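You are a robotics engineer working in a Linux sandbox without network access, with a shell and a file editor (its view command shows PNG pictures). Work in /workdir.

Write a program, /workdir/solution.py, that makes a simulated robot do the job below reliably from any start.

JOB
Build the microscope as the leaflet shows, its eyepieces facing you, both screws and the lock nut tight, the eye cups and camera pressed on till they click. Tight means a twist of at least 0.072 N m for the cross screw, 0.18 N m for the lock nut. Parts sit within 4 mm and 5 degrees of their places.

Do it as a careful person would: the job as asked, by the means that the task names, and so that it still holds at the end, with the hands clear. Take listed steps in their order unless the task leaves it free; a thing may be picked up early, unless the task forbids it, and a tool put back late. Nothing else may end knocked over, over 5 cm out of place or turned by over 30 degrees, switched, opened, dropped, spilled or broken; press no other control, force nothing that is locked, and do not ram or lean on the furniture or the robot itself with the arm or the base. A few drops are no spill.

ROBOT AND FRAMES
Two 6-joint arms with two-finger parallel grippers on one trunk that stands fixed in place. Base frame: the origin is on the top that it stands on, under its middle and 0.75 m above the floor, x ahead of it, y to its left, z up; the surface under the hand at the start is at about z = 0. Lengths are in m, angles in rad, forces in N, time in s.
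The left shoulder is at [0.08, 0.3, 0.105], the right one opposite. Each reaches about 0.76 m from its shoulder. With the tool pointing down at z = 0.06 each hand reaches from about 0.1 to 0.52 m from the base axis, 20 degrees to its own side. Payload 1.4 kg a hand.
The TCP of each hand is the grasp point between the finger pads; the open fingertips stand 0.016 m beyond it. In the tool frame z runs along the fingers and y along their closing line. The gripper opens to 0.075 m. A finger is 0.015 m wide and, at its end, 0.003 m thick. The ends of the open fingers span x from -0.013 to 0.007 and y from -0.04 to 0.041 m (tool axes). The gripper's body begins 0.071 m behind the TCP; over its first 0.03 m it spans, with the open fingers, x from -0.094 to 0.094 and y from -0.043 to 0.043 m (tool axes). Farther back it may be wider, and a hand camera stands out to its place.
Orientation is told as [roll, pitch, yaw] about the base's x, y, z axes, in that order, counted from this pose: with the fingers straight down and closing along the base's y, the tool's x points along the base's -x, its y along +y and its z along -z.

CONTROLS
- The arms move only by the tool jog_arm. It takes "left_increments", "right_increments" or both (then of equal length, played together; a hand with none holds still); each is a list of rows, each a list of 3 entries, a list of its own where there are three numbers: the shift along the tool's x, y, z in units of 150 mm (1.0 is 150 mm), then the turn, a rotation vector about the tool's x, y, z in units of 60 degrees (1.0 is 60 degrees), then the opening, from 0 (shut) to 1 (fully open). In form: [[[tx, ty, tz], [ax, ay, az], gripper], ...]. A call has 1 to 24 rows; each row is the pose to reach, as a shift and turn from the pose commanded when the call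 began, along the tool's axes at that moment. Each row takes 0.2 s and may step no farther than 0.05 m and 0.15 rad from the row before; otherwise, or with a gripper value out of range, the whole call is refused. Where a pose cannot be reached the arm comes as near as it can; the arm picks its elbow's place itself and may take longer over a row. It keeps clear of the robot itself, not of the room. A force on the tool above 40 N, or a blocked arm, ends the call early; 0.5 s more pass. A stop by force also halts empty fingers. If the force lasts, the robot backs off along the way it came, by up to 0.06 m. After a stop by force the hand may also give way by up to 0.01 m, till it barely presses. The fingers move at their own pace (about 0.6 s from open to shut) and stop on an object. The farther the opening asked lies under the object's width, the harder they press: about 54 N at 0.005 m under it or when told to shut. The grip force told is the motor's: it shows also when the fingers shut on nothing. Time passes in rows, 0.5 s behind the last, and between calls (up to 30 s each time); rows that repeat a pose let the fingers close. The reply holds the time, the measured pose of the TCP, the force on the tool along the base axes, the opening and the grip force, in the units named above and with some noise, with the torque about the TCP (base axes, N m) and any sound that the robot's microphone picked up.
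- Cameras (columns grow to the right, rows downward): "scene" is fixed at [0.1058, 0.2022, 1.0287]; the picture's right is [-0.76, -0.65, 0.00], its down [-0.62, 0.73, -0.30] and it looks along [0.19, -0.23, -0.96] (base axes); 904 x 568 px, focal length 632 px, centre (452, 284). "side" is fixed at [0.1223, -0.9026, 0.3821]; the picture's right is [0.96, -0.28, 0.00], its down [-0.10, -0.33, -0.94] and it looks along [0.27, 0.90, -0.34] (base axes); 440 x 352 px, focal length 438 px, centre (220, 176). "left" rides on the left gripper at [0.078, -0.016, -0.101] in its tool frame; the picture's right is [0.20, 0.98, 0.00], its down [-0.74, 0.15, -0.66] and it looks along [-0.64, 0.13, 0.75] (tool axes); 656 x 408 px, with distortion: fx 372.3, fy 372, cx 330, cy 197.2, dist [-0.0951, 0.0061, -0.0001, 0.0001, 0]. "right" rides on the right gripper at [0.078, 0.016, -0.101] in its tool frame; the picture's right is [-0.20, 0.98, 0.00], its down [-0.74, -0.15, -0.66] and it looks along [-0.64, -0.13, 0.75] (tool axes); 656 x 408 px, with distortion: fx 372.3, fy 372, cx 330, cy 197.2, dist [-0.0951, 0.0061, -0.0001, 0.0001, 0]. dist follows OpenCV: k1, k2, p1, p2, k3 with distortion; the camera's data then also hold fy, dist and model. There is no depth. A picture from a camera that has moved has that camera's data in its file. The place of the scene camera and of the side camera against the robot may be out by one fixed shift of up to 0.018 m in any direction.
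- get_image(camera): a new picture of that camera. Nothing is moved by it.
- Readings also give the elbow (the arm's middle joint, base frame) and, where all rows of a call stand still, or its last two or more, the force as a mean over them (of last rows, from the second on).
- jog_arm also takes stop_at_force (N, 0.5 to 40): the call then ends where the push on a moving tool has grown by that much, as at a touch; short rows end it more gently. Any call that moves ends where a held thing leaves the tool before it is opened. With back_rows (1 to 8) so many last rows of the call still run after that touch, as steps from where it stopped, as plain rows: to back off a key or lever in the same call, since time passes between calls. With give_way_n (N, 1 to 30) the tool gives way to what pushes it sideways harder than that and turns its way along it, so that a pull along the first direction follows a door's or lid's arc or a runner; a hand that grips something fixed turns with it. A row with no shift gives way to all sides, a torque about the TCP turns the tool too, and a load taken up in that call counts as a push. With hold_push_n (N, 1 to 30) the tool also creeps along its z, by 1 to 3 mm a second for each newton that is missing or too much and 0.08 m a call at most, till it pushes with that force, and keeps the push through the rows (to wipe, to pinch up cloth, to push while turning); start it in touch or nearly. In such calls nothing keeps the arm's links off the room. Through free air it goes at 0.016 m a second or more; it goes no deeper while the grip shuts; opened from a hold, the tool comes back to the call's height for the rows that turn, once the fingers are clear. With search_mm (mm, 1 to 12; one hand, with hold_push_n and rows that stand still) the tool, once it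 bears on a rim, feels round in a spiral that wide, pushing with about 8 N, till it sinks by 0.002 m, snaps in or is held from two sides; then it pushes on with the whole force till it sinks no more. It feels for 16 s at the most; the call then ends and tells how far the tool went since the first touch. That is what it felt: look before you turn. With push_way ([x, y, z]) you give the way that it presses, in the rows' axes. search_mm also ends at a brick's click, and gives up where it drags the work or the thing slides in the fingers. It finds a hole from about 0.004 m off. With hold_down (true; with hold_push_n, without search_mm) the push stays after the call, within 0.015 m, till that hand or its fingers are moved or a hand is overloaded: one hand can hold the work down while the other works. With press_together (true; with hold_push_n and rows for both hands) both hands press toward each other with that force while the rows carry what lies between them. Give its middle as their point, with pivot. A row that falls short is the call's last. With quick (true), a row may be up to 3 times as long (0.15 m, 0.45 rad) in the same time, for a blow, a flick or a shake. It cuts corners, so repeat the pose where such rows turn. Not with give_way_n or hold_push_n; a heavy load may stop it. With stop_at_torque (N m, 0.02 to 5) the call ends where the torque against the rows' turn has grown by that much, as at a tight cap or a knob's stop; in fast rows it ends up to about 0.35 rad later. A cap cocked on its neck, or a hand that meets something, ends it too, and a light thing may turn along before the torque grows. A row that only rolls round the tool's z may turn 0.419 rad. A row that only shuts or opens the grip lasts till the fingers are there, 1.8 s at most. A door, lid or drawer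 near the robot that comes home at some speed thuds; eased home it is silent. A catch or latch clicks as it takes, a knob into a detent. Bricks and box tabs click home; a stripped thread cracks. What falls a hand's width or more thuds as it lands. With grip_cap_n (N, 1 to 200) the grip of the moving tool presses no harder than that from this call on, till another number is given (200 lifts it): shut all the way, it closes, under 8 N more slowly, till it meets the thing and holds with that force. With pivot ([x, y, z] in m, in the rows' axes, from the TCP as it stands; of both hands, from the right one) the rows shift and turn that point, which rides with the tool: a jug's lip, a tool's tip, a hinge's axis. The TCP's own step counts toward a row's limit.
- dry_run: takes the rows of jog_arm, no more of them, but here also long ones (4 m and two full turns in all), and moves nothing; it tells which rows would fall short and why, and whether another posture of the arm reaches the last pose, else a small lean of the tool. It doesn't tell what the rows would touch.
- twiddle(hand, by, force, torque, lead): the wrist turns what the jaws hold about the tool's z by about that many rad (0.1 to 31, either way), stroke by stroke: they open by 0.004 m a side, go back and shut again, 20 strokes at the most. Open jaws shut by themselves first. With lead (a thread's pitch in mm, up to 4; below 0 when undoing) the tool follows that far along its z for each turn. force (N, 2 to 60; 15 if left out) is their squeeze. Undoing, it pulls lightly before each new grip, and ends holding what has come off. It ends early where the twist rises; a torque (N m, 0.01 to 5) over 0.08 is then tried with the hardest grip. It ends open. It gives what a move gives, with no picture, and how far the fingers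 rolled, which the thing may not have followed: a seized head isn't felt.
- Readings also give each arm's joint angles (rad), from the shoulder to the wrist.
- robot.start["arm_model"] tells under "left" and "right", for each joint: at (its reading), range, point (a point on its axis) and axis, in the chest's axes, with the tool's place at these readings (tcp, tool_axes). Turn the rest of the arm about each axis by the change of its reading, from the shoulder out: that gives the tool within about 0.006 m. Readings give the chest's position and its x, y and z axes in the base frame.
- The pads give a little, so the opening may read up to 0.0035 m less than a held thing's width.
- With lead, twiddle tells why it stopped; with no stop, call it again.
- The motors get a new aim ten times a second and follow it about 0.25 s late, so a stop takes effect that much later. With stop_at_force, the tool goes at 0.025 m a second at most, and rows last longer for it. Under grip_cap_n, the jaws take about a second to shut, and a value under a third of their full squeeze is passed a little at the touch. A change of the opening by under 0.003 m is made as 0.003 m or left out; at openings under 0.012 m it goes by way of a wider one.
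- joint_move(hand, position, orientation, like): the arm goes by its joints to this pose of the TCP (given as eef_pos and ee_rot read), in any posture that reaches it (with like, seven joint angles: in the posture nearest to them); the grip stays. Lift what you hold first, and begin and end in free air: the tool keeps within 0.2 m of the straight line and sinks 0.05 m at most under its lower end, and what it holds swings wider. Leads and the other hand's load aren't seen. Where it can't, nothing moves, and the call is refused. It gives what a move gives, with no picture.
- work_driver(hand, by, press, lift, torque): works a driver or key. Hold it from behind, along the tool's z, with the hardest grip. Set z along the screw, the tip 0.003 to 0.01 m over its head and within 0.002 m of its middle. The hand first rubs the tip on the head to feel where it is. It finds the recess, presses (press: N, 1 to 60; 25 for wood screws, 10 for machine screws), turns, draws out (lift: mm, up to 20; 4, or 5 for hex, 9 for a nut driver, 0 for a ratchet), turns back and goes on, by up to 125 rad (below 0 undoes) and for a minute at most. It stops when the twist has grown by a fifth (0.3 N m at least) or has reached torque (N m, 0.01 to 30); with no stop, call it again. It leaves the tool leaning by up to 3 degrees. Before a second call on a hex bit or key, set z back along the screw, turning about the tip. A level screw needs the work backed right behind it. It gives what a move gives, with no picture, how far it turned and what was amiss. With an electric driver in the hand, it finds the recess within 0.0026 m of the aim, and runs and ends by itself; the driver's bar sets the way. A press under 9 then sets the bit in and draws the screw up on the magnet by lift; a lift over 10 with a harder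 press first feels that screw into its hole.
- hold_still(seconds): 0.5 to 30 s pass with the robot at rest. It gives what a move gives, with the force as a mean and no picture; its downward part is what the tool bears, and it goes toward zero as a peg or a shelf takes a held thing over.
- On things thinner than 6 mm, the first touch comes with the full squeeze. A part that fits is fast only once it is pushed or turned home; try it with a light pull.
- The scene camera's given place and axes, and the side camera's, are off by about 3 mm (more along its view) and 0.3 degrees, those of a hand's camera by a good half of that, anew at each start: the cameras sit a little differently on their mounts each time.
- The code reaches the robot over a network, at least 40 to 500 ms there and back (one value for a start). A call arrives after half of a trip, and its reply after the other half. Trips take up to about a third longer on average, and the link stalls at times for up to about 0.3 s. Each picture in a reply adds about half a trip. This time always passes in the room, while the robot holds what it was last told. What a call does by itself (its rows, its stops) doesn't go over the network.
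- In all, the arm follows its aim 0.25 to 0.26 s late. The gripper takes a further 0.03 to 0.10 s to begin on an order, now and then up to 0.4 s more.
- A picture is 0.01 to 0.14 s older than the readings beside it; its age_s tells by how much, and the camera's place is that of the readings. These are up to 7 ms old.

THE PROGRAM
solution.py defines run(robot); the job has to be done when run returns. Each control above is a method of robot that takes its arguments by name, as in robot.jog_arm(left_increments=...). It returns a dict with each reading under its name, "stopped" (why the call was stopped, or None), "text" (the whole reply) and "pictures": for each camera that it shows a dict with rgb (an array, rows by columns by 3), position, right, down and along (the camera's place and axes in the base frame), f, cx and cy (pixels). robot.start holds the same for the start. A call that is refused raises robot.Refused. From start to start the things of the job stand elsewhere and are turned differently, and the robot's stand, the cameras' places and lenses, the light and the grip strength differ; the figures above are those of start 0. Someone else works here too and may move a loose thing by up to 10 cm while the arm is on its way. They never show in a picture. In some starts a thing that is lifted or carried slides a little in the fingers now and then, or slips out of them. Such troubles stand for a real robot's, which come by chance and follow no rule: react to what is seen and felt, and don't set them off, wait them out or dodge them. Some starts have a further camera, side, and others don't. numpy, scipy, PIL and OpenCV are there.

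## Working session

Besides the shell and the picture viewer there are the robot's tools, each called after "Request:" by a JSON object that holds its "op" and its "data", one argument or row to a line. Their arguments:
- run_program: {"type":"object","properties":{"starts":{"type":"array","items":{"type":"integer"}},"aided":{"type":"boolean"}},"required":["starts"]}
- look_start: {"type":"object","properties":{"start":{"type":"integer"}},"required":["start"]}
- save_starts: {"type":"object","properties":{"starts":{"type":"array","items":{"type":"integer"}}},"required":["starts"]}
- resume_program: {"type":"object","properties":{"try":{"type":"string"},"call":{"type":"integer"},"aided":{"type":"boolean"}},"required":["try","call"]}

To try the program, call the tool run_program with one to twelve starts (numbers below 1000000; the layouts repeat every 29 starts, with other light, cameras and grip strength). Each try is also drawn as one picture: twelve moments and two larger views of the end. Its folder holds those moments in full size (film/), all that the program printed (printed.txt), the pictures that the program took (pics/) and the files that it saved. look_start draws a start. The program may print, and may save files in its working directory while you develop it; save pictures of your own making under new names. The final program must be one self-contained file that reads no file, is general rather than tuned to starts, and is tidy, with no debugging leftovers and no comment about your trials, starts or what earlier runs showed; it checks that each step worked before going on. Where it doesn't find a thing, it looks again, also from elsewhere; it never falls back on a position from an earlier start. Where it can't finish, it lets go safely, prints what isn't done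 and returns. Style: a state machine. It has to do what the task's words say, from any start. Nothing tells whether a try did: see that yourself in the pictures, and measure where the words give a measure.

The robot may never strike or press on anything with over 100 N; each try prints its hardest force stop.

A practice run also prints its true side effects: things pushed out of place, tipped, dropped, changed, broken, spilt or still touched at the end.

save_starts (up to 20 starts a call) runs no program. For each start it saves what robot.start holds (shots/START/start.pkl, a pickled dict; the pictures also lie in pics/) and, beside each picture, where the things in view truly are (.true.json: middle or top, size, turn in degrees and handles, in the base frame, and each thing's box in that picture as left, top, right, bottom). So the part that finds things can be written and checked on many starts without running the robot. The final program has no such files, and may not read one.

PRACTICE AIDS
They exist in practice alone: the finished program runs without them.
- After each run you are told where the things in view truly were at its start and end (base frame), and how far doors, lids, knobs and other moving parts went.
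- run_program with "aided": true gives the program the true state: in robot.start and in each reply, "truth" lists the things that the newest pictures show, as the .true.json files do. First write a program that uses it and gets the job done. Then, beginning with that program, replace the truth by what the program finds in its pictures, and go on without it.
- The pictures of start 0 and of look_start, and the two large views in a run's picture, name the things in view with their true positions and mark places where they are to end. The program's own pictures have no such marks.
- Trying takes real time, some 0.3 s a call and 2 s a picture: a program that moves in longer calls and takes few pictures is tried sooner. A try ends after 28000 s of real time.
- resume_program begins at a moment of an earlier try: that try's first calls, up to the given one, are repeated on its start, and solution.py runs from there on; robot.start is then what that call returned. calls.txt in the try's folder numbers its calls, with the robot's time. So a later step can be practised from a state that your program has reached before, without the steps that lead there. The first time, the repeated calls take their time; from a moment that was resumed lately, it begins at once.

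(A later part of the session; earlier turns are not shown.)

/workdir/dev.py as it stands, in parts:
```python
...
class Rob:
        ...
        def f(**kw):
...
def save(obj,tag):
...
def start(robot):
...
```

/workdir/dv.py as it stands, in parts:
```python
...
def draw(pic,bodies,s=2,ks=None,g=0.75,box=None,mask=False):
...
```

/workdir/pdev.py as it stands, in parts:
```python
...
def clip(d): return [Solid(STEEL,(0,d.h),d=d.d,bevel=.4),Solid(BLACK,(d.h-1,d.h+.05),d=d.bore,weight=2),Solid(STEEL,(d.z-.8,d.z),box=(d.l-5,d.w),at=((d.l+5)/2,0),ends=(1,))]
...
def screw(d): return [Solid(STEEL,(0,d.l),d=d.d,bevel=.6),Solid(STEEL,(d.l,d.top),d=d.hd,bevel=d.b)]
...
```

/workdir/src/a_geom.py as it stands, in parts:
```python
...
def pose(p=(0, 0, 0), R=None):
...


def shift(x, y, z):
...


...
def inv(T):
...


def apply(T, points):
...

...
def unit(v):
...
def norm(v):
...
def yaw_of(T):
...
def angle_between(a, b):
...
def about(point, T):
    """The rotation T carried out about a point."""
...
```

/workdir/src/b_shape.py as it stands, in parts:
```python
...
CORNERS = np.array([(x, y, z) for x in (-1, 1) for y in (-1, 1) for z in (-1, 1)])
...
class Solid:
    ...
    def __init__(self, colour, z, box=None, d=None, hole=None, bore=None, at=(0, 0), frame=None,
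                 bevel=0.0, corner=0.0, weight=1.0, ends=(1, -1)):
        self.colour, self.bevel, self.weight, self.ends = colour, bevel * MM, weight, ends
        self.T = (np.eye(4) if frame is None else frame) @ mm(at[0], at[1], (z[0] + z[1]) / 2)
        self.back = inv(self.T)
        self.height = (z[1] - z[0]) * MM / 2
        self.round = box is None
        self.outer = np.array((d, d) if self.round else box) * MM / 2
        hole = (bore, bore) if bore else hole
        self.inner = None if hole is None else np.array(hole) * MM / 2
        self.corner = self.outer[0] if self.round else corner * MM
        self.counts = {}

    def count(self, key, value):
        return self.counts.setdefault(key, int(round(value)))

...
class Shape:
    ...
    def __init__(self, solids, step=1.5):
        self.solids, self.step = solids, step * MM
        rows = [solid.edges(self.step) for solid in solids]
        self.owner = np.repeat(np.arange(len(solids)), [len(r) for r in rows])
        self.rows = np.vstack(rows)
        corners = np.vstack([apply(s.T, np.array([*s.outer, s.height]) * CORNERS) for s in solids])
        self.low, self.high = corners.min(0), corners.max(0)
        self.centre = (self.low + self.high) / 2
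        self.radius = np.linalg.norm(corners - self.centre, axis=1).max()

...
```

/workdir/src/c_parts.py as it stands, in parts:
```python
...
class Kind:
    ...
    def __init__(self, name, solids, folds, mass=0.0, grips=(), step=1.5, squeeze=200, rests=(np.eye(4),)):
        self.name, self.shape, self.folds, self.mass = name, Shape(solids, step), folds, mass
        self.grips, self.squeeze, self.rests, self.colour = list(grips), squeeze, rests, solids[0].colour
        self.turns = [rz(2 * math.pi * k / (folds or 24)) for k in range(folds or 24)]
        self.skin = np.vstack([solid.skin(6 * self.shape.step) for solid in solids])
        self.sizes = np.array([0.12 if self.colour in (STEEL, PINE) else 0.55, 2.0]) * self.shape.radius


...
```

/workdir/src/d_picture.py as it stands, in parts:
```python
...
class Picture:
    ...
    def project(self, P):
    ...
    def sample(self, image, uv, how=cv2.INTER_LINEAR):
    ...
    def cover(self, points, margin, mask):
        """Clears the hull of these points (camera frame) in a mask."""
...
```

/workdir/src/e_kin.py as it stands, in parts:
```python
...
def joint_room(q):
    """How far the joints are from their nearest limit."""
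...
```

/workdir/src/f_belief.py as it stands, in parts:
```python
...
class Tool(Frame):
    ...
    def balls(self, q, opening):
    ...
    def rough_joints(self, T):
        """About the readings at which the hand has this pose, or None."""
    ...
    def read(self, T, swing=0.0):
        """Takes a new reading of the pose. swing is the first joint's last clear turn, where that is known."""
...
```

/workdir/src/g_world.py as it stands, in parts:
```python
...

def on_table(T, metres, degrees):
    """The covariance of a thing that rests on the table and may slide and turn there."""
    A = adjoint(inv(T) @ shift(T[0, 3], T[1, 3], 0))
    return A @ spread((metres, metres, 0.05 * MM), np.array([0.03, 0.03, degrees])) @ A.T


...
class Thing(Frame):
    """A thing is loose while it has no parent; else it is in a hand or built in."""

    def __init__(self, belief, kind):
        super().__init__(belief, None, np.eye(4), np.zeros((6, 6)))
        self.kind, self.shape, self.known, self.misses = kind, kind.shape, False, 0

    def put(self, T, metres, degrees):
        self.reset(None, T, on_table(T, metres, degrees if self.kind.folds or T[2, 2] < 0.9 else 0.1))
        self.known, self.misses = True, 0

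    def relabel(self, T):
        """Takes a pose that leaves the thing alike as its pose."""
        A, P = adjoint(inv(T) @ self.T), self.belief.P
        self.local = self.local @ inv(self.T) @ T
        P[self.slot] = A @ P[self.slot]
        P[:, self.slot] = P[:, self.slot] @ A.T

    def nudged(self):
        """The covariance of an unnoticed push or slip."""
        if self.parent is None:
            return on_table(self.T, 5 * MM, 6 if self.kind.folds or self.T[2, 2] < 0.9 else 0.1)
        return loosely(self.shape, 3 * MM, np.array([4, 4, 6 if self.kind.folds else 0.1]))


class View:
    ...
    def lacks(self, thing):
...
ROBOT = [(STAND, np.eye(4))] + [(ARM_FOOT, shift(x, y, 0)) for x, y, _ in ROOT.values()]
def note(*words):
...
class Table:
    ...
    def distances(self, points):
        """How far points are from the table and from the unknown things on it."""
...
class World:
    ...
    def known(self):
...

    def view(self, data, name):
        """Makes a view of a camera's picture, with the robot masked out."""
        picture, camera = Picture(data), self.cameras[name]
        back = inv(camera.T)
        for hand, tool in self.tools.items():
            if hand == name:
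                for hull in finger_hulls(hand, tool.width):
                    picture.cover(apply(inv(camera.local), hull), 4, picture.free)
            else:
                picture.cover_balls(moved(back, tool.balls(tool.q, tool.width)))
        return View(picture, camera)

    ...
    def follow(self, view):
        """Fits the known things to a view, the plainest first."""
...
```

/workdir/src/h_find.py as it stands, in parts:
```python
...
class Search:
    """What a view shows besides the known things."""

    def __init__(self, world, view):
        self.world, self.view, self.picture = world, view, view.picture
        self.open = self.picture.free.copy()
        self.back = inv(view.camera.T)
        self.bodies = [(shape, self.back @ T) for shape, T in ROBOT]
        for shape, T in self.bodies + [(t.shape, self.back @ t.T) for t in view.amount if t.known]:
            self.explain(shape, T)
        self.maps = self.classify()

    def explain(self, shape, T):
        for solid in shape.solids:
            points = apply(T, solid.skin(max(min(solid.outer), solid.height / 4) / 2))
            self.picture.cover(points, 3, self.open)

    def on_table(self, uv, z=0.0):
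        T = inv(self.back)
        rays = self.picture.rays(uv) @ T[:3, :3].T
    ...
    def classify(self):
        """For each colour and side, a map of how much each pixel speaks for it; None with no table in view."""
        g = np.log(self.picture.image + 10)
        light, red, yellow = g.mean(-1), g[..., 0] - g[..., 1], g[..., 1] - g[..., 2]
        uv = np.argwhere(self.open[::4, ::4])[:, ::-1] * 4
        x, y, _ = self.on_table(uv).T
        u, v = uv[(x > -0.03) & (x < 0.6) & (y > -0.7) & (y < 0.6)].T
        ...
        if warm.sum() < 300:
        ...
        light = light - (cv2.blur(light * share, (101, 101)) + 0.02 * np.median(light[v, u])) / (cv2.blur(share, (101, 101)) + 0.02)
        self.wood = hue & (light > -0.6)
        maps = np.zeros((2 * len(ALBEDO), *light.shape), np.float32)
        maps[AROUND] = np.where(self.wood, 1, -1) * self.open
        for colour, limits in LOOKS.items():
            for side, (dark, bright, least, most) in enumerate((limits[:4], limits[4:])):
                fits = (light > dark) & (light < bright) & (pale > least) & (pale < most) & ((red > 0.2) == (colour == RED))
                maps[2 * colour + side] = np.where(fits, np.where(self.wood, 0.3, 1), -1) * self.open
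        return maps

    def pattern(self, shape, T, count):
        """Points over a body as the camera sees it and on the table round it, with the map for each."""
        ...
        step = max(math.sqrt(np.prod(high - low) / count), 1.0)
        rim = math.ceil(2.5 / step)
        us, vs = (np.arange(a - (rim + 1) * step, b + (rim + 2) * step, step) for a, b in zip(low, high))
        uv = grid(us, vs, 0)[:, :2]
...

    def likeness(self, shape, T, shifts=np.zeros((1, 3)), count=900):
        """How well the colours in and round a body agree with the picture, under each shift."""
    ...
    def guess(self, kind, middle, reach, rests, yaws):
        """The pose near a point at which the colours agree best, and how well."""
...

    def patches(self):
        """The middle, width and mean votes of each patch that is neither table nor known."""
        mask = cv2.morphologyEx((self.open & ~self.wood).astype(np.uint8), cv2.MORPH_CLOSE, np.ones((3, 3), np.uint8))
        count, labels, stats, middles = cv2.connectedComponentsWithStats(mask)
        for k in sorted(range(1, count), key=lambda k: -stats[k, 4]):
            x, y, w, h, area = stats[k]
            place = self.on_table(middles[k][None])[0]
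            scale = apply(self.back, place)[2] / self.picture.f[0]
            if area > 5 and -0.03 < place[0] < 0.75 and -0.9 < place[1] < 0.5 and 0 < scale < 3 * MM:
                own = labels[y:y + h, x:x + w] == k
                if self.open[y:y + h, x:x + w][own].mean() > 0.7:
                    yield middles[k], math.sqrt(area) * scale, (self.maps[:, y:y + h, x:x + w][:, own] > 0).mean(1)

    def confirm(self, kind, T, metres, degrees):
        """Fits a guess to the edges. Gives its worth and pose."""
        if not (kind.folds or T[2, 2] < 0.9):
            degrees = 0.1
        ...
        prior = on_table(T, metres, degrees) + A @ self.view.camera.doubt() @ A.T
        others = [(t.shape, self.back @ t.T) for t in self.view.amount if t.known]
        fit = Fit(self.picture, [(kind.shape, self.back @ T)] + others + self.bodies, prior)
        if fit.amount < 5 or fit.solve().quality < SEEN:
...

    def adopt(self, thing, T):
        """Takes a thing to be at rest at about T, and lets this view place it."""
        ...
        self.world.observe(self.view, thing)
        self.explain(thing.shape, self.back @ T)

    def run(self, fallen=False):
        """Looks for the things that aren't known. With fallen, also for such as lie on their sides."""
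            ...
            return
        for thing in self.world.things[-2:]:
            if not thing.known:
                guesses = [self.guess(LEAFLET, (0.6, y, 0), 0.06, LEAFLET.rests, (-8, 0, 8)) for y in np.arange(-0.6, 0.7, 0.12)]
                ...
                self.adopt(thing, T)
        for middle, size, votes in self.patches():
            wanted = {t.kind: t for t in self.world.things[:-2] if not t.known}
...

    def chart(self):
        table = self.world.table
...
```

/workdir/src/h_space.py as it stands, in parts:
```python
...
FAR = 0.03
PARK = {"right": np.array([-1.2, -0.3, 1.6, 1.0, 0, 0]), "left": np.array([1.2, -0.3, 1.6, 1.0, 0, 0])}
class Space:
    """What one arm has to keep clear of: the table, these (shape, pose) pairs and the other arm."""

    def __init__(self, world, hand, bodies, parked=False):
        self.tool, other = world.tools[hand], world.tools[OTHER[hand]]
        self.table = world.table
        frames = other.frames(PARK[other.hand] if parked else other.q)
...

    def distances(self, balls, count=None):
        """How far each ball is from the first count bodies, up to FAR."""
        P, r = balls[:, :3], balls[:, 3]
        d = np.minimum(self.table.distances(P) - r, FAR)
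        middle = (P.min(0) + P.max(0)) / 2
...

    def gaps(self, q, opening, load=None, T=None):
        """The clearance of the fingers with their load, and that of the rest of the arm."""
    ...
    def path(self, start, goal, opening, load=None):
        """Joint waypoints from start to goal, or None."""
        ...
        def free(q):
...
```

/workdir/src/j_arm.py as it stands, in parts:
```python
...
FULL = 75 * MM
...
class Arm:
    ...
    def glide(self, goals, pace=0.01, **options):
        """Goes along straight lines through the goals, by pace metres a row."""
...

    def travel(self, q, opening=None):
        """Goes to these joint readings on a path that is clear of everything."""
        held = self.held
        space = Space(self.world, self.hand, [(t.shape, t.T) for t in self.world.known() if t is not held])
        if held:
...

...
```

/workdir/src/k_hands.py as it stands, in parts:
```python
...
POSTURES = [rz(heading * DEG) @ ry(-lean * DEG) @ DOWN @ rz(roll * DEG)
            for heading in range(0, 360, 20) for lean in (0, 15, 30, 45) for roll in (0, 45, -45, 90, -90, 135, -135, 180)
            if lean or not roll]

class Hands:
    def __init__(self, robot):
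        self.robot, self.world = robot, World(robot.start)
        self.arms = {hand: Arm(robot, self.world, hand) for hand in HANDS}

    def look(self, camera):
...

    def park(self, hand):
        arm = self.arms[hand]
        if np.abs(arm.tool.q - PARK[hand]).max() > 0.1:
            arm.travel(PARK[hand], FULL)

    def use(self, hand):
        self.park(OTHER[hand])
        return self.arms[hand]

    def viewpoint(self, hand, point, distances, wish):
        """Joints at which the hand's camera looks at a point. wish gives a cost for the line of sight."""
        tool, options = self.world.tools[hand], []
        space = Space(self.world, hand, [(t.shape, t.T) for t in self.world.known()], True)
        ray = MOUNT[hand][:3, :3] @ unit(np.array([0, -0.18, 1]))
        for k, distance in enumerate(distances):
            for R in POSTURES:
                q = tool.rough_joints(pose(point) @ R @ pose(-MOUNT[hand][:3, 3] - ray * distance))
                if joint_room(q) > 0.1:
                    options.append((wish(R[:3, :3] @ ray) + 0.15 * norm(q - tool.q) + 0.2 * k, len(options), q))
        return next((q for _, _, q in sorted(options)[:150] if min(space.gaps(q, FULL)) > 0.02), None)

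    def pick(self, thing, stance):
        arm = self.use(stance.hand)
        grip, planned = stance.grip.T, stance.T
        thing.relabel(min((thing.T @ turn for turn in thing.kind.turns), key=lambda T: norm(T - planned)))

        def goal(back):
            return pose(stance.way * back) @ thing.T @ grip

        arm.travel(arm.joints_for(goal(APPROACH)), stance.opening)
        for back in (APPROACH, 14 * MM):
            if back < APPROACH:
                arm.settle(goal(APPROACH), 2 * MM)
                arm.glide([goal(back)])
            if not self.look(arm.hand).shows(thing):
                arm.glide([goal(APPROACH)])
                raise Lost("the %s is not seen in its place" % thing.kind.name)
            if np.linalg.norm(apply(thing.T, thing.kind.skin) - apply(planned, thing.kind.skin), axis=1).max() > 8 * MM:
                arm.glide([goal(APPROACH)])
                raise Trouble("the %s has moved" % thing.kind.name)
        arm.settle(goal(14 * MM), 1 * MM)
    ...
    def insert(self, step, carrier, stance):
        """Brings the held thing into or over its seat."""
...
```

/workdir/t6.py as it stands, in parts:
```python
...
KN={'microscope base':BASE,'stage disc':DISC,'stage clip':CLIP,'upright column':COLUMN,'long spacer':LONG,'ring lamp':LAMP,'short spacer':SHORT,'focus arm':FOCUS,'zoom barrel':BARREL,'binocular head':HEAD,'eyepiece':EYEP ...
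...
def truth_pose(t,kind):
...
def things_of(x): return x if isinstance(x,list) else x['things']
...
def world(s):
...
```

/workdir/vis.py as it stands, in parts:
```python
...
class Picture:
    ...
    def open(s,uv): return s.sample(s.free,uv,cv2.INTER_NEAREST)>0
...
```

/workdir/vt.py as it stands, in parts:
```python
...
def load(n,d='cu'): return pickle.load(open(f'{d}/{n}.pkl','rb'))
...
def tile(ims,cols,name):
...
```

View /workdir/v/a.png

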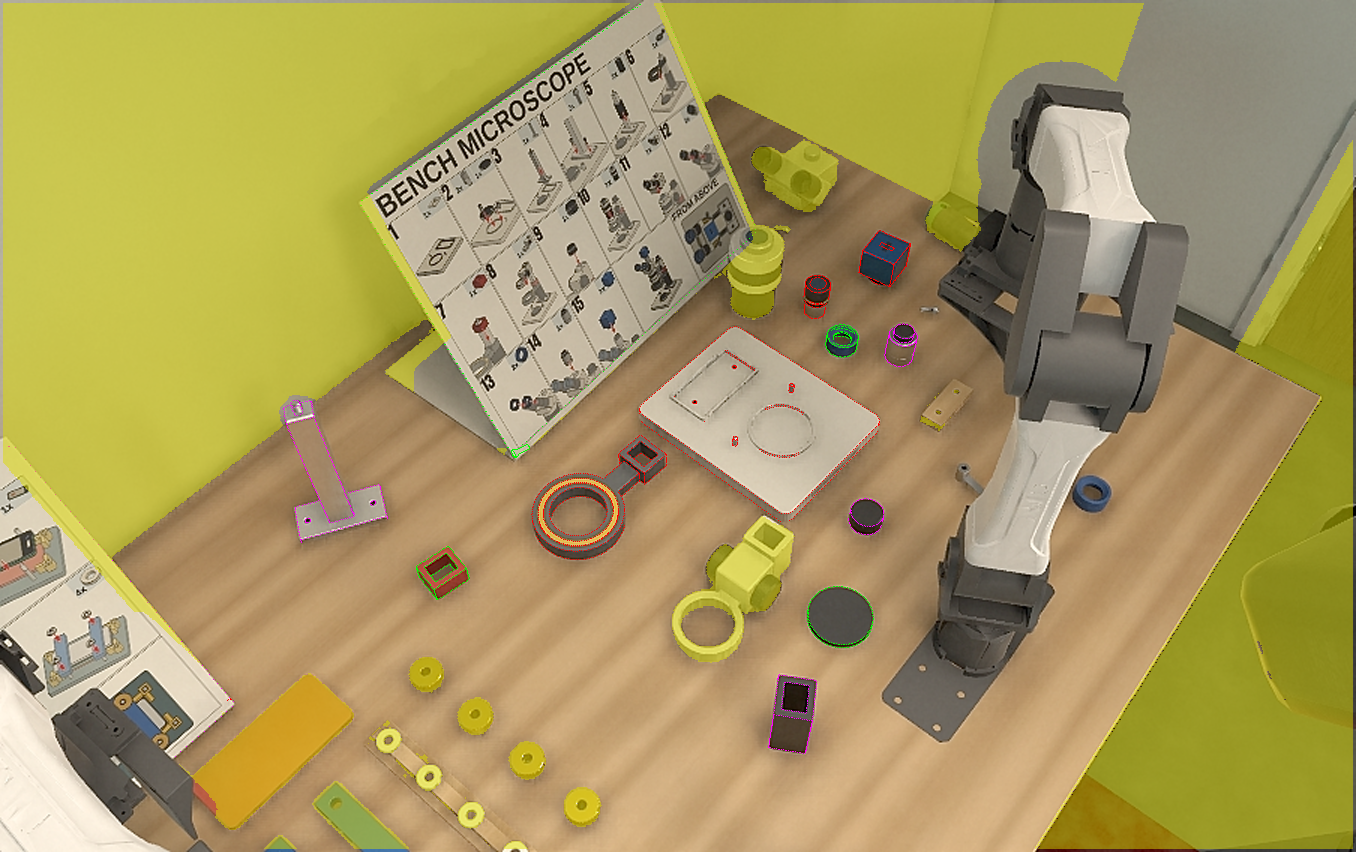

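```bash
cd /workdir; python3 - <<'E'
import re
p='src/h_find.py'; s=open(p).read()
a=s.index('    def patches(self):'); b=s.index('    def confirm(')
s=s[:a]+'''    def patches(self):
        """The middle, width and mean votes of each patch that is neither table nor known, the largest first."""
        strange = cv2.morphologyEx((self.open & ~self.wood).astype(np.uint8), cv2.MORPH_CLOSE, np.ones((3, 3), np.uint8))
        found = []
        for neck in (1, 5, 11):
            mask = cv2.morphologyEx(strange & self.top, cv2.MORPH_OPEN, cv2.getStructuringElement(cv2.MORPH_ELLIPSE, (neck, neck)))
            count, labels, stats, middles = cv2.connectedComponentsWithStats(mask)
            for k in sorted(range(1, count), key=lambda k: -stats[k, 4]):
                x, y, w, h, area = stats[k]
                scale = apply(self.back, self.on_table(middles[k][None])[0])[2] / self.picture.f[0]
                own = labels[y:y + h, x:x + w] == k
                if area > 5 * neck ** 2 and 0 < scale < 3 * MM and self.open[y:y + h, x:x + w][own].mean() > 0.7:
                    found.append((middles[k], math.sqrt(area), scale, (self.maps[:, y:y + h, x:x + w][:, own] > 0).mean(1)))
        return found

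'''+s[b:]
a=s.index('        for middle, size, votes in self.patches():'); b=s.index('    def chart(')
s=s[:a]+'''        tried, patches = [], self.patches()
        while patches:
            middle, width, scale, votes = patches.pop(0)
            if all(norm(np.r_[middle, 2 * width] - other) > 0.25 * width for other in tried):
                tried.append(np.r_[middle, 2 * width])
                if self.identify(middle, width * scale, scale, votes, fallen):
                    patches = self.patches()
        self.strangers = [self.on_table(middle[None])[0] for middle, width, scale, _ in self.patches() if 5 * MM < width * scale < 0.1]
        self.chart()

    def identify(self, middle, size, scale, votes, fallen):
        """Tells whether a patch is one of the things that aren't known."""
        wanted, guesses = {t.kind: t for t in self.world.things[:-2] if not t.known}, []
        for kind in wanted:
            if (kind.sizes[0] < size < kind.sizes[1] and kind.shape.radius > 10 * scale
                    and max(votes[2 * kind.colour:2 * kind.colour + 2]) > 0.25):
                rests = kind.rests if fallen else kind.rests[:1]
                place = self.on_table(middle[None], apply(rests[0], kind.shape.centre)[2] if kind is not COLUMN else 0.03)[0]
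                reach = 0.4 * kind.shape.radius + 2 * MM
                guesses.append((*self.guess(kind, place, reach, rests, None), kind, reach))
        found = [(*self.confirm(kind, T, reach / 8 + MM, 6), kind)
                 for score, T, kind, reach in sorted(guesses, key=lambda g: -g[0])[:3] if score > 0.35]
        worth, T, kind = max(found, key=lambda f: f[0], default=(0, None, None))
        if found:
            note("   patch", middle.round(), size * 1000, scale * 1000, *["%s %.2f" % (f[2].name, f[0]) for f in found])
        if worth > 1.3:
            self.adopt(wanted[kind], T)
        return worth > 1.3

'''+s[b:]
s=s.replace('''        self.wood = hue & (light > -0.6)
''','''        self.wood = hue & (light > -0.6)
        uv = np.argwhere(cv2.erode((self.wood & self.open)[::2, ::2], np.ones((3, 3), np.uint8)))[:, ::-1] * 2
        x, y, _ = self.on_table(uv).T
        uv = np.vstack([uv[(x > -0.08) & (x < 0.72) & (np.abs(y) < 0.86)], np.c_[u, v][:3]])
        self.top = cv2.fillConvexPoly(np.zeros_like(self.open), cv2.convexHull(uv.astype(np.int32)), 1)
''')
s=s.replace('''        self.maps = self.classify()
''','''        self.maps, self.strangers = self.classify(), []
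''')
s=s.replace("self.picture.cover(points, 3, self.open)","self.picture.cover(points, 6 if shape is LEAFLET.shape else 3, self.open)")
open(p,'w').write(s)
E
export OMP_NUM_THREADS=1; (python3 t16.py $(seq 0 14) > /tmp/a.txt &  python3 t16.py $(seq 15 28) > /tmp/b.txt; wait); cat /tmp/a.txt /tmp/b.txt | sed 's/leaflet/L/g'
```

```text
0 4.3s YAW:base-180 miss:spacer(0.0) miss:head(0.5) miss:screw(1.0) miss:screw(1.0) | extra: nut cup cup camera block L L
1 4.5s miss:clip(0.0) miss:screw(1.0) miss:screw(0.0) | extra: clip nut cup camera L L
2 6.0s YAW:base180 miss:clip(0.2) miss:lamp(1.0) miss:barrel(0.5) miss:head(0.1) miss:eyepiece(0.0) miss:tube(0.5) miss:screw(1.0) miss:screw(1.0) | extra: nut cup cup camera L
3 4.8s YAW:base180 YAW:stage clip-169 miss:barrel(1.0) miss:eyepiece(0.3) miss:screw(1.0) miss:screw(1.0) | extra: nut cup cup L L
4 4.9s YAW:base179 miss:barrel(0.9) miss:head(0.0) miss:eyepiece(1.0) miss:screw(1.0) miss:screw(1.0) | extra: nut cup cup L
5 6.7s miss:barrel(1.0) miss:tube(1.0) | extra: nut cup L
6 4.0s YAW:long spacer16 miss:lamp(1.0) miss:barrel(1.0) miss:head(0.0) miss:tube(0.5) miss:screw(1.0) miss:screw(1.0) | extra: nut cup cup L
7 5.3s miss:clip(1.0) miss:barrel(1.0) miss:screw(1.0) miss:screw(1.0) | extra: nut cup block L L
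8 6.5s YAW:base-180 miss:spacer(0.6) miss:spacer(1.0) miss:barrel(0.7) miss:head(0.0) miss:tube(0.0) miss:screw(1.0) miss:screw(1.0) | extra: nut cup cup L L
9 4.8s YAW:base179 miss:spacer(1.0) miss:barrel(0.8) miss:head(0.1) miss:eyepiece(0.0) miss:screw(1.0) miss:screw(1.0) | extra: nut cup camera block L L
10 4.1s YAW:base-180 miss:clip(1.0) miss:spacer(1.0) miss:barrel(1.0) | extra: clip nut cup cup camera block L L
11 5.5s YAW:base-179 miss:clip(1.0) miss:lamp(1.0) miss:barrel(1.0) miss:tube(0.2) miss:screw(0.3) miss:screw(1.0) | extra: nut cup cup L L
12 4.3s YAW:base-180 YAW:long spacer-81 YAW:ring lamp-7 miss:barrel(1.0) | extra: cup cup camera L L
13 4.3s miss:base(0.6) miss:barrel(1.0) miss:eyepiece(0.1) miss:screw(1.0) | extra: nut cup L L
14 5.6s YAW:base-180 miss:clip(0.3) miss:lamp(1.0) miss:barrel(1.0) miss:head(0.3) miss:eyepiece(0.3) miss:screw(1.0) miss:screw(1.0) | extra: clip nut cup cup camera L
15 4.8s YAW:base-180 YAW:stage clip-169 miss:barrel(0.0) miss:eyepiece(0.1) miss:screw(0.2) miss:screw(0.0) | extra: nut cup L L
16 4.7s YAW:base180 miss:spacer(0.6) miss:barrel(1.0) miss:head(0.2) miss:eyepiece(0.0) miss:tube(0.1) miss:screw(1.0) miss:screw(1.0) | extra: nut cup cup L
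17 3.9s YAW:base-180 miss:clip(1.0) miss:clip(0.0) YAW:column7 YAW:long spacer26 miss:spacer(1.0) miss:barrel(1.0) miss:tube(0.0) | extra: tube camera L L
18 6.6s YAW:stage clip179 YAW:stage clip168 miss:spacer(1.0) miss:barrel(1.0) miss:screw(1.0) miss:screw(1.0) | extra: nut cup L
19 5.6s YAW:base180 miss:barrel(1.0) miss:eyepiece(1.0) | extra: nut cup camera block L L
20 4.8s YAW:base180 miss:spacer(1.0) miss:spacer(1.0) miss:eyepiece(0.4) miss:tube(0.1) | extra: nut eyepiece cup cup camera block L L
21 7.2s YAW:base-180 miss:spacer(1.0) miss:lamp(1.0) miss:barrel(1.0) miss:eyepiece(0.1) miss:screw(1.0) miss:screw(1.0) | extra: nut cup cup camera L
22 5.8s YAW:base180 miss:column(1.0) miss:spacer(1.0) miss:spacer(0.7) miss:barrel(0.9) miss:head(0.3) miss:screw(1.0) | extra: cup camera block
23 3.8s miss:barrel(0.9) miss:eyepiece(0.0) miss:tube(0.1) | extra: L L
24 4.3s YAW:base180 miss:spacer(1.0) miss:lamp(1.0) miss:barrel(0.0) miss:tube(0.5) miss:screw(0.8) miss:screw(0.0) | extra: nut cup cup block L
25 5.3s YAW:base180 miss:clip(1.0) miss:barrel(1.0) miss:screw(1.0) miss:screw(1.0) | extra: clip nut cup cup camera L L
26 4.7s YAW:base179 YAW:long spacer-90 miss:barrel(0.8) miss:head(0.0) miss:screw(1.0) miss:screw(0.8) | extra: nut cup cup L
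27 4.1s YAW:base180 YAW:stage clip-176 YAW:stage clip174 miss:spacer(1.0) miss:lamp(1.0) miss:barrel(1.0) miss:screw(1.0) miss:screw(1.0) | extra: nut cup cup block L
28 5.8s YAW:base180 YAW:long spacer77 miss:spacer(1.0) miss:barrel(1.0) miss:eyepiece(0.5) | extra: L L
```

```bash
cd /workdir; cat > t17.py <<'E'
# why a true thing is not found: t17.py kindname starts...
from dev import *
import g_world,h_find
g_world.note=h_find.note=lambda *a:0
from vt import tile
ims=[]
for s in map(int,sys.argv[2:]):
    st=pickle.load(open(f'shots/{s}/start.pkl','rb')); w=World(st); v=w.view(st['pictures']['scene'],'scene'); S=Search(w,v)
    for t in things_of(json.load(open(f'shots/{s}/pics/000_scene.true.json'))):
        if sys.argv[1] in t['name'] and 'box' in t:
            k=KN[t['name']]; T=truth_pose(t,k); sc,T=S.guess(k,apply(T,k.shape.centre),.02,k.rests[:1],[yaw_of(T)/DEG]); wo,T=S.confirm(k,T,3*MM,5)
            P,L=S.pattern(k.shape,T,900); uv=np.round(v.picture.project(apply(S.back,P))).astype(int).clip(0,[903,567]); vo=S.maps[L,uv[:,1],uv[:,0]]
            print(s,'%.2f %.2f'%(sc,wo),{int(l):(int((L==l).sum()),round(float(vo[L==l].mean()),1)) for l in set(L)})
            b=t['box']; cx,cy=(b[0]+b[2])/2,(b[1]+b[3])/2
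            im=dv.draw(v.picture,[(k.shape,S.back@T)],2); ims.append(im[int(max(0,2*cy-90)):int(2*cy+90),int(max(0,2*cx-90)):int(2*cx+90)])
tile(ims,7,'v/a.png')
E
python3 t17.py barrel 3 5 6 7 10 11 12; cp v/a.png v/b.png; python3 t17.py lamp 2 6 11 14 21 24 27; cp v/a.png v/c.png;  python3 t17.py short 8 9 10 17 18 20 22; python3 -c "
import cv2,numpy as np
from vt import tile
tile([cv2.imread(f'v/{n}.png') for n in 'bca'],1,'v/a.png')"
```

```text
3 0.84 1.86 {0: (140, 1.0), 2: (370, 1.0), 3: (47, 0.9), 4: (6, -0.7), 5: (33, -1.0), 8: (135, 1.0), 9: (10, 1.0), 16: (105, 1.0)}
5 0.83 1.83 {0: (142, 1.0), 2: (291, 0.9), 3: (88, 0.7), 4: (1, 0.3), 5: (110, 0.1), 8: (112, 1.0), 9: (23, 1.0), 16: (82, 1.0)}
6 0.70 1.70 {0: (132, 0.8), 2: (252, 1.0), 3: (94, 1.0), 4: (1, -1.0), 5: (130, -0.1), 8: (94, 1.0), 9: (22, 1.0), 16: (77, 1.0)}
7 0.64 1.70 {0: (132, 0.8), 2: (277, 1.0), 3: (72, 1.0), 4: (3, -1.0), 5: (99, -0.1), 8: (108, 1.0), 9: (21, 1.0), 16: (81, 1.0)}
10 0.77 1.69 {0: (138, 1.0), 2: (308, 0.9), 3: (72, 1.0), 4: (2, -1.0), 5: (73, -0.8), 8: (109, 1.0), 9: (17, 1.0), 16: (93, 1.0)}
11 0.80 1.79 {0: (131, 0.9), 2: (192, 1.0), 3: (117, 1.0), 4: (1, -1.0), 5: (170, 0.5), 8: (75, 1.0), 9: (30, 1.0), 16: (59, 1.0), 17: (2, 1.0)}
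12 0.61 1.55 {0: (140, 0.4), 2: (238, 1.0), 3: (100, 1.0), 4: (1, -1.0), 5: (138, 0.1), 8: (89, 1.0), 9: (23, 1.0), 16: (70, 1.0)}
2 0.53 1.12 {0: (197, 0.1), 14: (58, 0.5), 6: (212, 0.7), 7: (18, 1.0)}
6 0.72 1.23 {0: (209, 0.2), 14: (79, 0.9), 6: (258, 0.6), 7: (30, 1.0)}
11 0.74 1.57 {0: (182, 0.6), 14: (59, 1.0), 6: (199, 0.6), 7: (64, 0.9)}
14 0.71 1.26 {0: (201, 0.3), 7: (4, 1.0), 6: (228, 0.7), 14: (67, 0.7)}
21 0.53 1.02 {0: (210, -0.2), 7: (9, 1.0), 6: (246, 0.8), 14: (73, 0.3)}
24 0.59 1.55 {0: (199, 0.9), 14: (73, 0.7), 6: (260, 0.6), 7: (19, 1.0)}
27 0.57 1.11 {0: (207, 0.1), 14: (72, 0.5), 6: (262, 0.7), 7: (28, 1.0)}
8 0.71 1.36 {0: (150, 0.3), 10: (252, 1.0), 11: (127, 0.5)}
9 0.84 1.65 {0: (159, 0.7), 10: (258, 1.0), 11: (152, 0.9)}
10 0.84 1.65 {0: (120, 0.6), 10: (186, 1.0), 11: (78, 1.0)}
17 0.92 1.79 {0: (95, 1.0), 10: (93, 1.0), 11: (55, 0.9)}
18 0.97 1.25 {0: (130, 0.7), 10: (178, 0.7), 11: (84, 0.0)}
20 0.75 1.13 {0: (126, 0.7), 10: (166, 0.6), 11: (26, -0.5)}
22 0.69 1.83 {0: (154, 0.7), 10: (244, 0.7), 11: (265, 0.7)}
```

View /workdir/v/a.png

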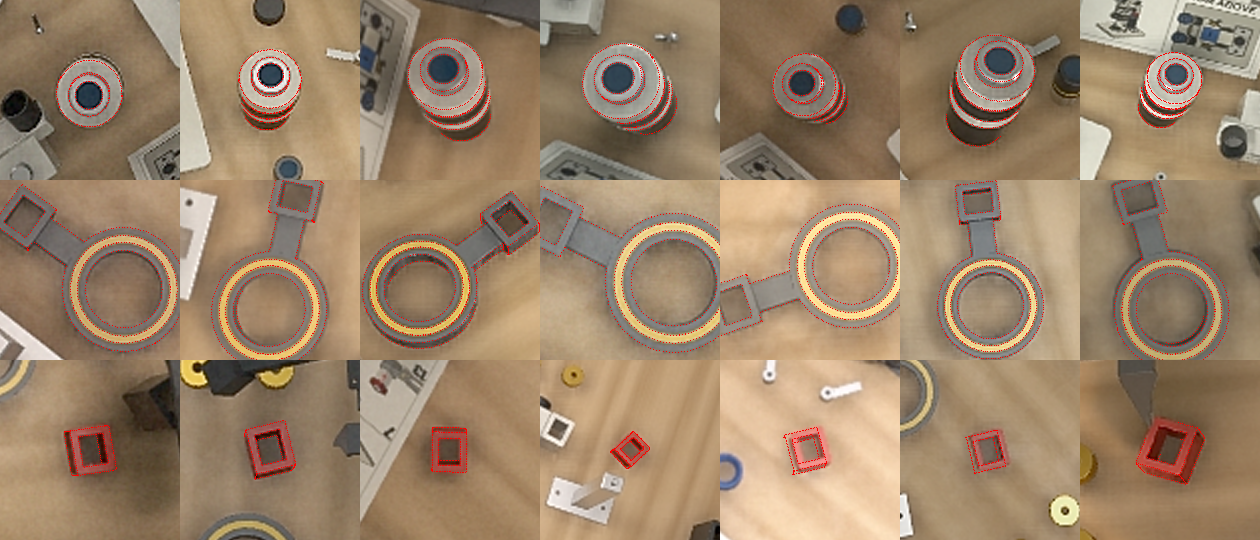

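```bash
cd /workdir; python3 - <<'E'
p='src/h_find.py'; s=open(p).read()
s=s.replace("rim = math.ceil(2.5 / step)\n","rim = math.ceil(2.0 / step) + 1\n")
s=s.replace("and max(votes[2 * kind.colour:2 * kind.colour + 2]) > 0.25):","and votes[kind.colours].max() > 0.25):")
s=s.replace('''        if worth > 1.3:
            self.adopt(wanted[kind], T)
''','''        if worth > 1.0:
            worth, T = self.best_turn(kind, T, worth)
        if worth > 1.3:
            self.adopt(wanted[kind], T)
''')
s=s.replace('''    def adopt(self''','''    def best_turn(self, kind, T, worth):
        """The best of a pose and of those turned from it that may be taken for it."""
        middle = apply(T, kind.shape.centre)
        turns = [(180,), (-20, 20, 70, 90, 110)][kind.folds == 2] if kind.folds or T[2, 2] < 0.9 else ()
        return max([(worth, T)] + [self.confirm(kind, about(middle, rz(a * DEG)) @ T, 2 * MM, 6) for a in turns], key=lambda f: f[0])

    def adopt(self''')
open(p,'w').write(s)
p='src/c_parts.py'; s=open(p).read()
s=s.replace('''        self.turns = [rz''','''        self.colours = [2 * solid.colour + side for solid in solids[:2] for side in (0, 1)]
        self.turns = [rz''')
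open(p,'w').write(s)
E
cat > r16.sh <<'E'
export OMP_NUM_THREADS=1; (python3 t16.py $(seq 0 14) > /tmp/a.txt &  python3 t16.py $(seq 15 28) > /tmp/b.txt; wait); cat /tmp/a.txt /tmp/b.txt | sed 's/leaflet/L/g; s/ miss:[a-z]*(0\.[0-7])//g; s/ miss:screw([01].[0-9])//g'
E
sh r16.sh
```

```text
0 6.3s | extra: nut cup cup camera block L
1 6.1s miss:base(1.0) miss:column(1.0) miss:arm(1.0) miss:barrel(1.0) miss:head(1.0) miss:eyepiece(1.0) | extra: column nut barrel head eyepiece cup camera block L
2 6.3s miss:spacer(1.0) | extra: nut cup cup camera block L
3 6.1s | extra: nut cup cup L L
4 6.0s miss:eyepiece(1.0) | extra: nut cup cup
5 7.5s miss:tube(1.0) | extra: nut cup L
6 4.7s | extra: nut cup cup camera L
7 5.5s | extra: nut cup camera block L L
8 7.0s miss:spacer(1.0) | extra: nut cup cup block L L
9 5.8s | extra: nut cup camera block L L
10 5.5s miss:clip(1.0) | extra: clip nut cup cup camera block L L
11 5.3s YAW:stage clip-7 | extra: nut cup cup block L L
12 6.4s YAW:ring lamp-7 | extra: cup cup camera L L
13 5.3s | extra: nut cup L L
14 6.1s | extra: nut cup cup camera L
15 5.5s | extra: nut cup L L
16 5.0s miss:clip(1.0) | extra: clip nut cup cup camera L
17 5.1s miss:clip(1.0) miss:spacer(1.0) | extra: tube camera L L
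18 7.0s miss:spacer(1.0) | extra: nut cup L
19 7.7s YAW:stage clip10 YAW:short spacer5 miss:eyepiece(1.0) | extra: nut cup camera block L L
20 5.6s miss:spacer(1.0) miss:spacer(1.0) | extra: nut eyepiece cup cup camera block L
21 7.1s | extra: nut cup cup camera L
22 6.6s | extra: cup camera block L
23 5.0s | extra: camera L L
24 5.2s | extra: nut cup cup block L
25 6.7s | extra: nut cup cup camera L
26 5.9s | extra: nut cup cup L
27 5.5s | extra: nut cup cup camera block L
28 6.2s | extra: L L
```

```bash
cd /workdir; python3 - <<'E'
p='src/h_find.py'; s=open(p).read()
a=s.index('    def __init__(self, world, view):'); b=s.index('    def on_table(')
s=s[:a]+'''    def __init__(self, world, view):
        self.world, self.view, self.picture = world, view, view.picture
        self.back = inv(view.camera.T)
        self.bodies = [(shape, self.back @ T) for shape, T in ROBOT]
        self.explain()
        self.maps, self.strangers = self.classify(), []

    def explain(self, but=None):
        """Masks out the robot and the known things."""
        self.open = self.picture.free.copy()
        self.others = [(t.shape, self.back @ t.T) for t in self.view.amount if t.known and t is not but] + self.bodies
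        for shape, T in self.others:
            for solid in shape.solids:
                self.picture.cover(apply(T, solid.corners), 6 if shape is LEAFLET.shape else 3, self.open)

'''+s[b:]
s=s.replace("np.where(self.wood, 1, -1) * self.open","np.where(self.wood, 1, -1)").replace("np.where(self.wood, 0.3, 1), -1) * self.open","np.where(self.wood, 0.3, 1), -1)")
s=s.replace('''        others = [(t.shape, self.back @ t.T) for t in self.view.amount if t.known]
        fit = Fit(self.picture, [(kind.shape, self.back @ T)] + others + self.bodies, prior)''','''        fit = Fit(self.picture, [(kind.shape, self.back @ T)] + self.others, prior)''')
s=s.replace('''        self.explain(thing.shape, self.back @ T)

''','''        thing.grain = self.grain(thing)
        self.explain()

    def grain(self, thing):
        return norm(apply(self.back @ thing.T, thing.shape.centre)) / self.picture.f[0]

    def review(self, thing):
        """Checks a loose thing that isn't seen where it should be, or is seen finer than before."""
        self.explain(thing)
        uv = self.picture.project(apply(self.back @ thing.T, thing.kind.skin))
        if (self.picture.sample(self.open, uv, cv2.INTER_NEAREST) > 0).mean() > 0.7:
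            worth = self.view.quality[thing] + self.likeness(thing.shape, thing.T)[0]
            best, T = self.best_turn(thing.kind, thing.T, worth + 0.05)
            note("   review", thing.kind.name, worth, best)
            if best < 1.1:
                thing.known = False
            elif best > worth + 0.05:
                self.adopt(thing, T)
            thing.grain = min(thing.grain, self.grain(thing))
        self.explain()

''')
s=s.replace('''        for thing in self.world.things[-2:]:
            if not thing.known:''','''        for thing in list(self.view.quality):
            if thing.loose and (self.view.lacks(thing) and self.grain(thing) < 2 * thing.grain or self.grain(thing) < 0.7 * thing.grain):
                self.review(thing)
        for thing in self.world.things[-2:]:
            if not thing.known:''')
open(p,'w').write(s)
p='src/b_shape.py'; s=open(p).read()
s=s.replace('''        self.counts = {}
''','''        self.counts = {}
        rim = self.outer * (np.c_[np.cos(np.arange(16) * math.pi / 8), np.sin(np.arange(16) * math.pi / 8)] if self.round else CORNERS[::2, :2])
        self.corners = apply(self.T, [(*p, z) for p in rim for z in (-self.height, self.height)])
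''')
s=s.replace("corners = np.vstack([apply(s.T, np.array([*s.outer, s.height]) * CORNERS) for s in solids])","corners = np.vstack([solid.corners for solid in solids])")
open(p,'w').write(s)
p='src/g_world.py'; s=open(p).read()
s=s.replace('''        self.kind, self.shape, self.known, self.misses = kind, kind.shape, False, 0
''','''        self.kind, self.shape, self.known, self.grain = kind, kind.shape, False, math.inf

    @property
    def loose(self):
        return self.parent is None and not any(getattr(other, "parent", None) is self for other in self.belief.members)
''')
s=s.replace("self.known, self.misses = True, 0","self.known = True").replace('"""A thing is loose while it has no parent; else it is in a hand or built in."""','"""A part or fixture. grain is the finest pixel size at which its kind has been checked."""')
open(p,'w').write(s)
p='src/h_space.py'; s=open(p).read()
s=s.replace('''    def __init__(self, world, hand, bodies, parked=False):
        self.tool, other = world.tools[hand], world.tools[OTHER[hand]]
        self.table = world.table''','''    def __init__(self, world, hand, bodies, parked=False, floor=0.0):
        self.tool, other = world.tools[hand], world.tools[OTHER[hand]]
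        self.table, self.floor = world.table, floor''')
s=s.replace('''    def distances(self, balls, count=None):
        """How far each ball is from the first count bodies, up to FAR."""
        P, r = balls[:, :3], balls[:, 3]
        d = np.minimum(self.table.distances(P) - r, FAR)''','''    def distances(self, balls, count=None):
        """How far each ball is from the first count bodies, up to FAR."""
        P, r = balls[:, :3], balls[:, 3]
        d = np.minimum(np.minimum(self.table.distances(P), P[:, 2] - (0 if count else self.floor)) - r, FAR)''')
s=s.replace('the table, these (shape, pose) pairs and the other arm."""','the table up to a floor, these (shape, pose) pairs and the other arm."""')
open(p,'w').write(s)
p='src/j_arm.py'; s=open(p).read()
s=s.replace("def travel(self, q, opening=None):","def travel(self, q, opening=None, floor=0.0):").replace("for t in self.world.known() if t is not held])","for t in self.world.known() if t is not held], floor=floor)")
open(p,'w').write(s)
p='src/k_hands.py'; s=open(p).read()
a=s.index('    def park(self'); b=s.index('    def pick(')
s=s[:a]+'''    def park(self, hand):
        arm = self.arms[hand]
        if np.abs(arm.tool.q - PARK[hand]).max() > 0.1:
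            arm.travel(PARK[hand], FULL, self.world.unknown_height())

    def use(self, hand):
        self.park(OTHER[hand])
        return self.arms[hand]

    def viewpoint(self, hand, point, distances, wish, floor=0.0):
        """Joints at which the hand's camera looks at a point. wish gives a cost for the line of sight."""
        tool, options = self.world.tools[hand], []
        space = Space(self.world, hand, [(t.shape, t.T) for t in self.world.known()], True, floor)
        ray = MOUNT[hand][:3, :3] @ unit(np.array([0, -0.18, 1]))
        for k, distance in enumerate(distances):
            for R in POSTURES:
                T = pose(point) @ R @ pose(-MOUNT[hand][:3, 3] - ray * distance)
                q = tool.rough_joints(T) if T[2, 3] > floor + 0.03 else None
                if joint_room(q) > 0.1:
                    options.append((wish(R[:3, :3] @ ray) + 0.15 * norm(q - tool.q) + 0.2 * k, len(options), q))
        return next((q for _, _, q in sorted(options)[:150] if min(space.gaps(q, FULL)) > 0.02), None)

    def search(self, camera, fallen=False):
        search = Search(self.world, self.look(camera))
        search.run(fallen)
        return search.strangers

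    def search_at(self, point, distance, slant=(0, 0), fallen=False):
        """Searches round a point of the table with a hand's camera. Gives the places of what it can't name."""
        floor, sight = self.world.unknown_height(), unit(np.r_[slant, -1.0])
        for hand in HANDS if point[1] < 0.08 else HANDS[::-1]:
            q = self.viewpoint(hand, np.r_[point[:2], 0], distance + np.arange(4) * 0.05, lambda ray: angle_between(ray, sight), floor)
            if q is not None:
                self.use(hand).travel(q, FULL, floor)
                return self.search(hand, fallen)
        return []

    def survey(self):
        """Looks over the whole table."""
        for camera in ("scene", *HANDS):
            search = Search(self.world, self.world.follow(self.world.view(self.robot.start["pictures"][camera], camera)))
            search.run()
        for hand, arm in self.arms.items():
            arm.glide([shift(0, 0, 0.17 - arm.tool.T[2, 3]) @ arm.tool.T], 0.02)
            self.park(hand)
        self.search("scene")
        for point in LOOKOUTS:
            self.search_at(point, 0.3)

'''+s[b:]
s=s.replace('''

class Hands:''','''LOOKOUTS = [(0.42, 0.1), (0.5, 0.3), (0.25, 0.28), (0.18, 0.1), (0.2, -0.1), (0.45, -0.12), (0.45, -0.35), (0.22, -0.3),
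            (0.47, -0.6), (0.2, -0.65), (0.12, -0.48)]


class Hands:''')
open(p,'w').write(s)
p='src/g_world.py'; s=open(p).read()
s=s.replace('''    def view(self, data, name):''','''    def unknown_height(self):
        """How high the tallest part stands that has not been found."""
        return max([t.shape.high[2] for t in self.things[:-3] if not t.known], default=0.0)

    def view(self, data, name):''')
open(p,'w').write(s)
E
cat > solution.py <<'E'
import sys; sys.path.insert(0,'/workdir')
from dev import *
import traceback
def run(robot):
    rob=start(robot)
    try:
        H=Hands(rob); w=H.world; H.survey(); save(H,'surveyed')
        note('missing',*[t.kind.name for t in w.things if not t.known])
    except Exception: note(traceback.format_exc())
E
grep -n "def view" -A6 dev.py | head -12; python3 t16.py 1
```

```text
48:def view(w,data,name):
49-    if R[0] is not None:
50-        f=io.BytesIO(); d=dict(data); d['rgb']=cv2.imencode('.png',np.asarray(d['rgb']))[1]; Pk(f).dump((w,d,name)); os.makedirs('o',exist_ok=True)
51-        open(f'o/{R[0].n}.z','wb').write(zlib.compress(f.getvalue(),1))
52-    return _view(w,data,name)
53-def brief(v): return ' '.join(f'{t.kind.name.split()[-1][:5]}:{v.amount[t]:.0f}/{q:.2f}' for t,q in v.quality.items())
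54-def follow(w,v,*a,**k):
1 5.4s miss:base(1.0) miss:clip(0.0) miss:column(1.0) miss:arm(1.0) miss:barrel(1.0) miss:head(1.0) miss:eyepiece(1.0) miss:screw(1.0) miss:screw(0.0) | extra: column nut barrel head eyepiece cup camera block leaflet
```

```bash
cd /workdir; sed -i "s|open(f'o/{R\[0\].n}.z','wb')|open(f'o/{R[0].n or name}.z','wb')|" dev.py; python3 t16.py 1 -v | head -12
```

```text
   leaflet 0.8222 1.598 [0.564 -0.412] 2.004
   leaflet 0.7269 0 [0.584 0.301] 8
   patch [503 306] 189.5 1.547 base 0.00 column 0.00
   patch [396 334] 84.38 1.506 ring lamp 1.75 column 0.00 focus arm 0.00
   patch [123 455] 67.44 1.35 column 0.00 focus arm 0.00 binocular head 0.00
   patch [531 116] 81.45 1.904 binocular head 1.41 column 0.00 focus arm 0.00
   patch [504 182] 73.24 1.763 zoom barrel 1.83 column 0.00 focus arm 0.00
   patch [226 339] 60.06 1.498 column 1.70 focus arm 0.00
   patch [560 411] 53.67 1.402 stage disc 1.96 long spacer 0.00
   patch [528 475] 48.53 1.327 long spacer 1.95 camera tube 0.00
   patch [235 545] 44.72 1.253 camera 0.00
   patch [589 172] 55.38 1.783 camera 1.52
```

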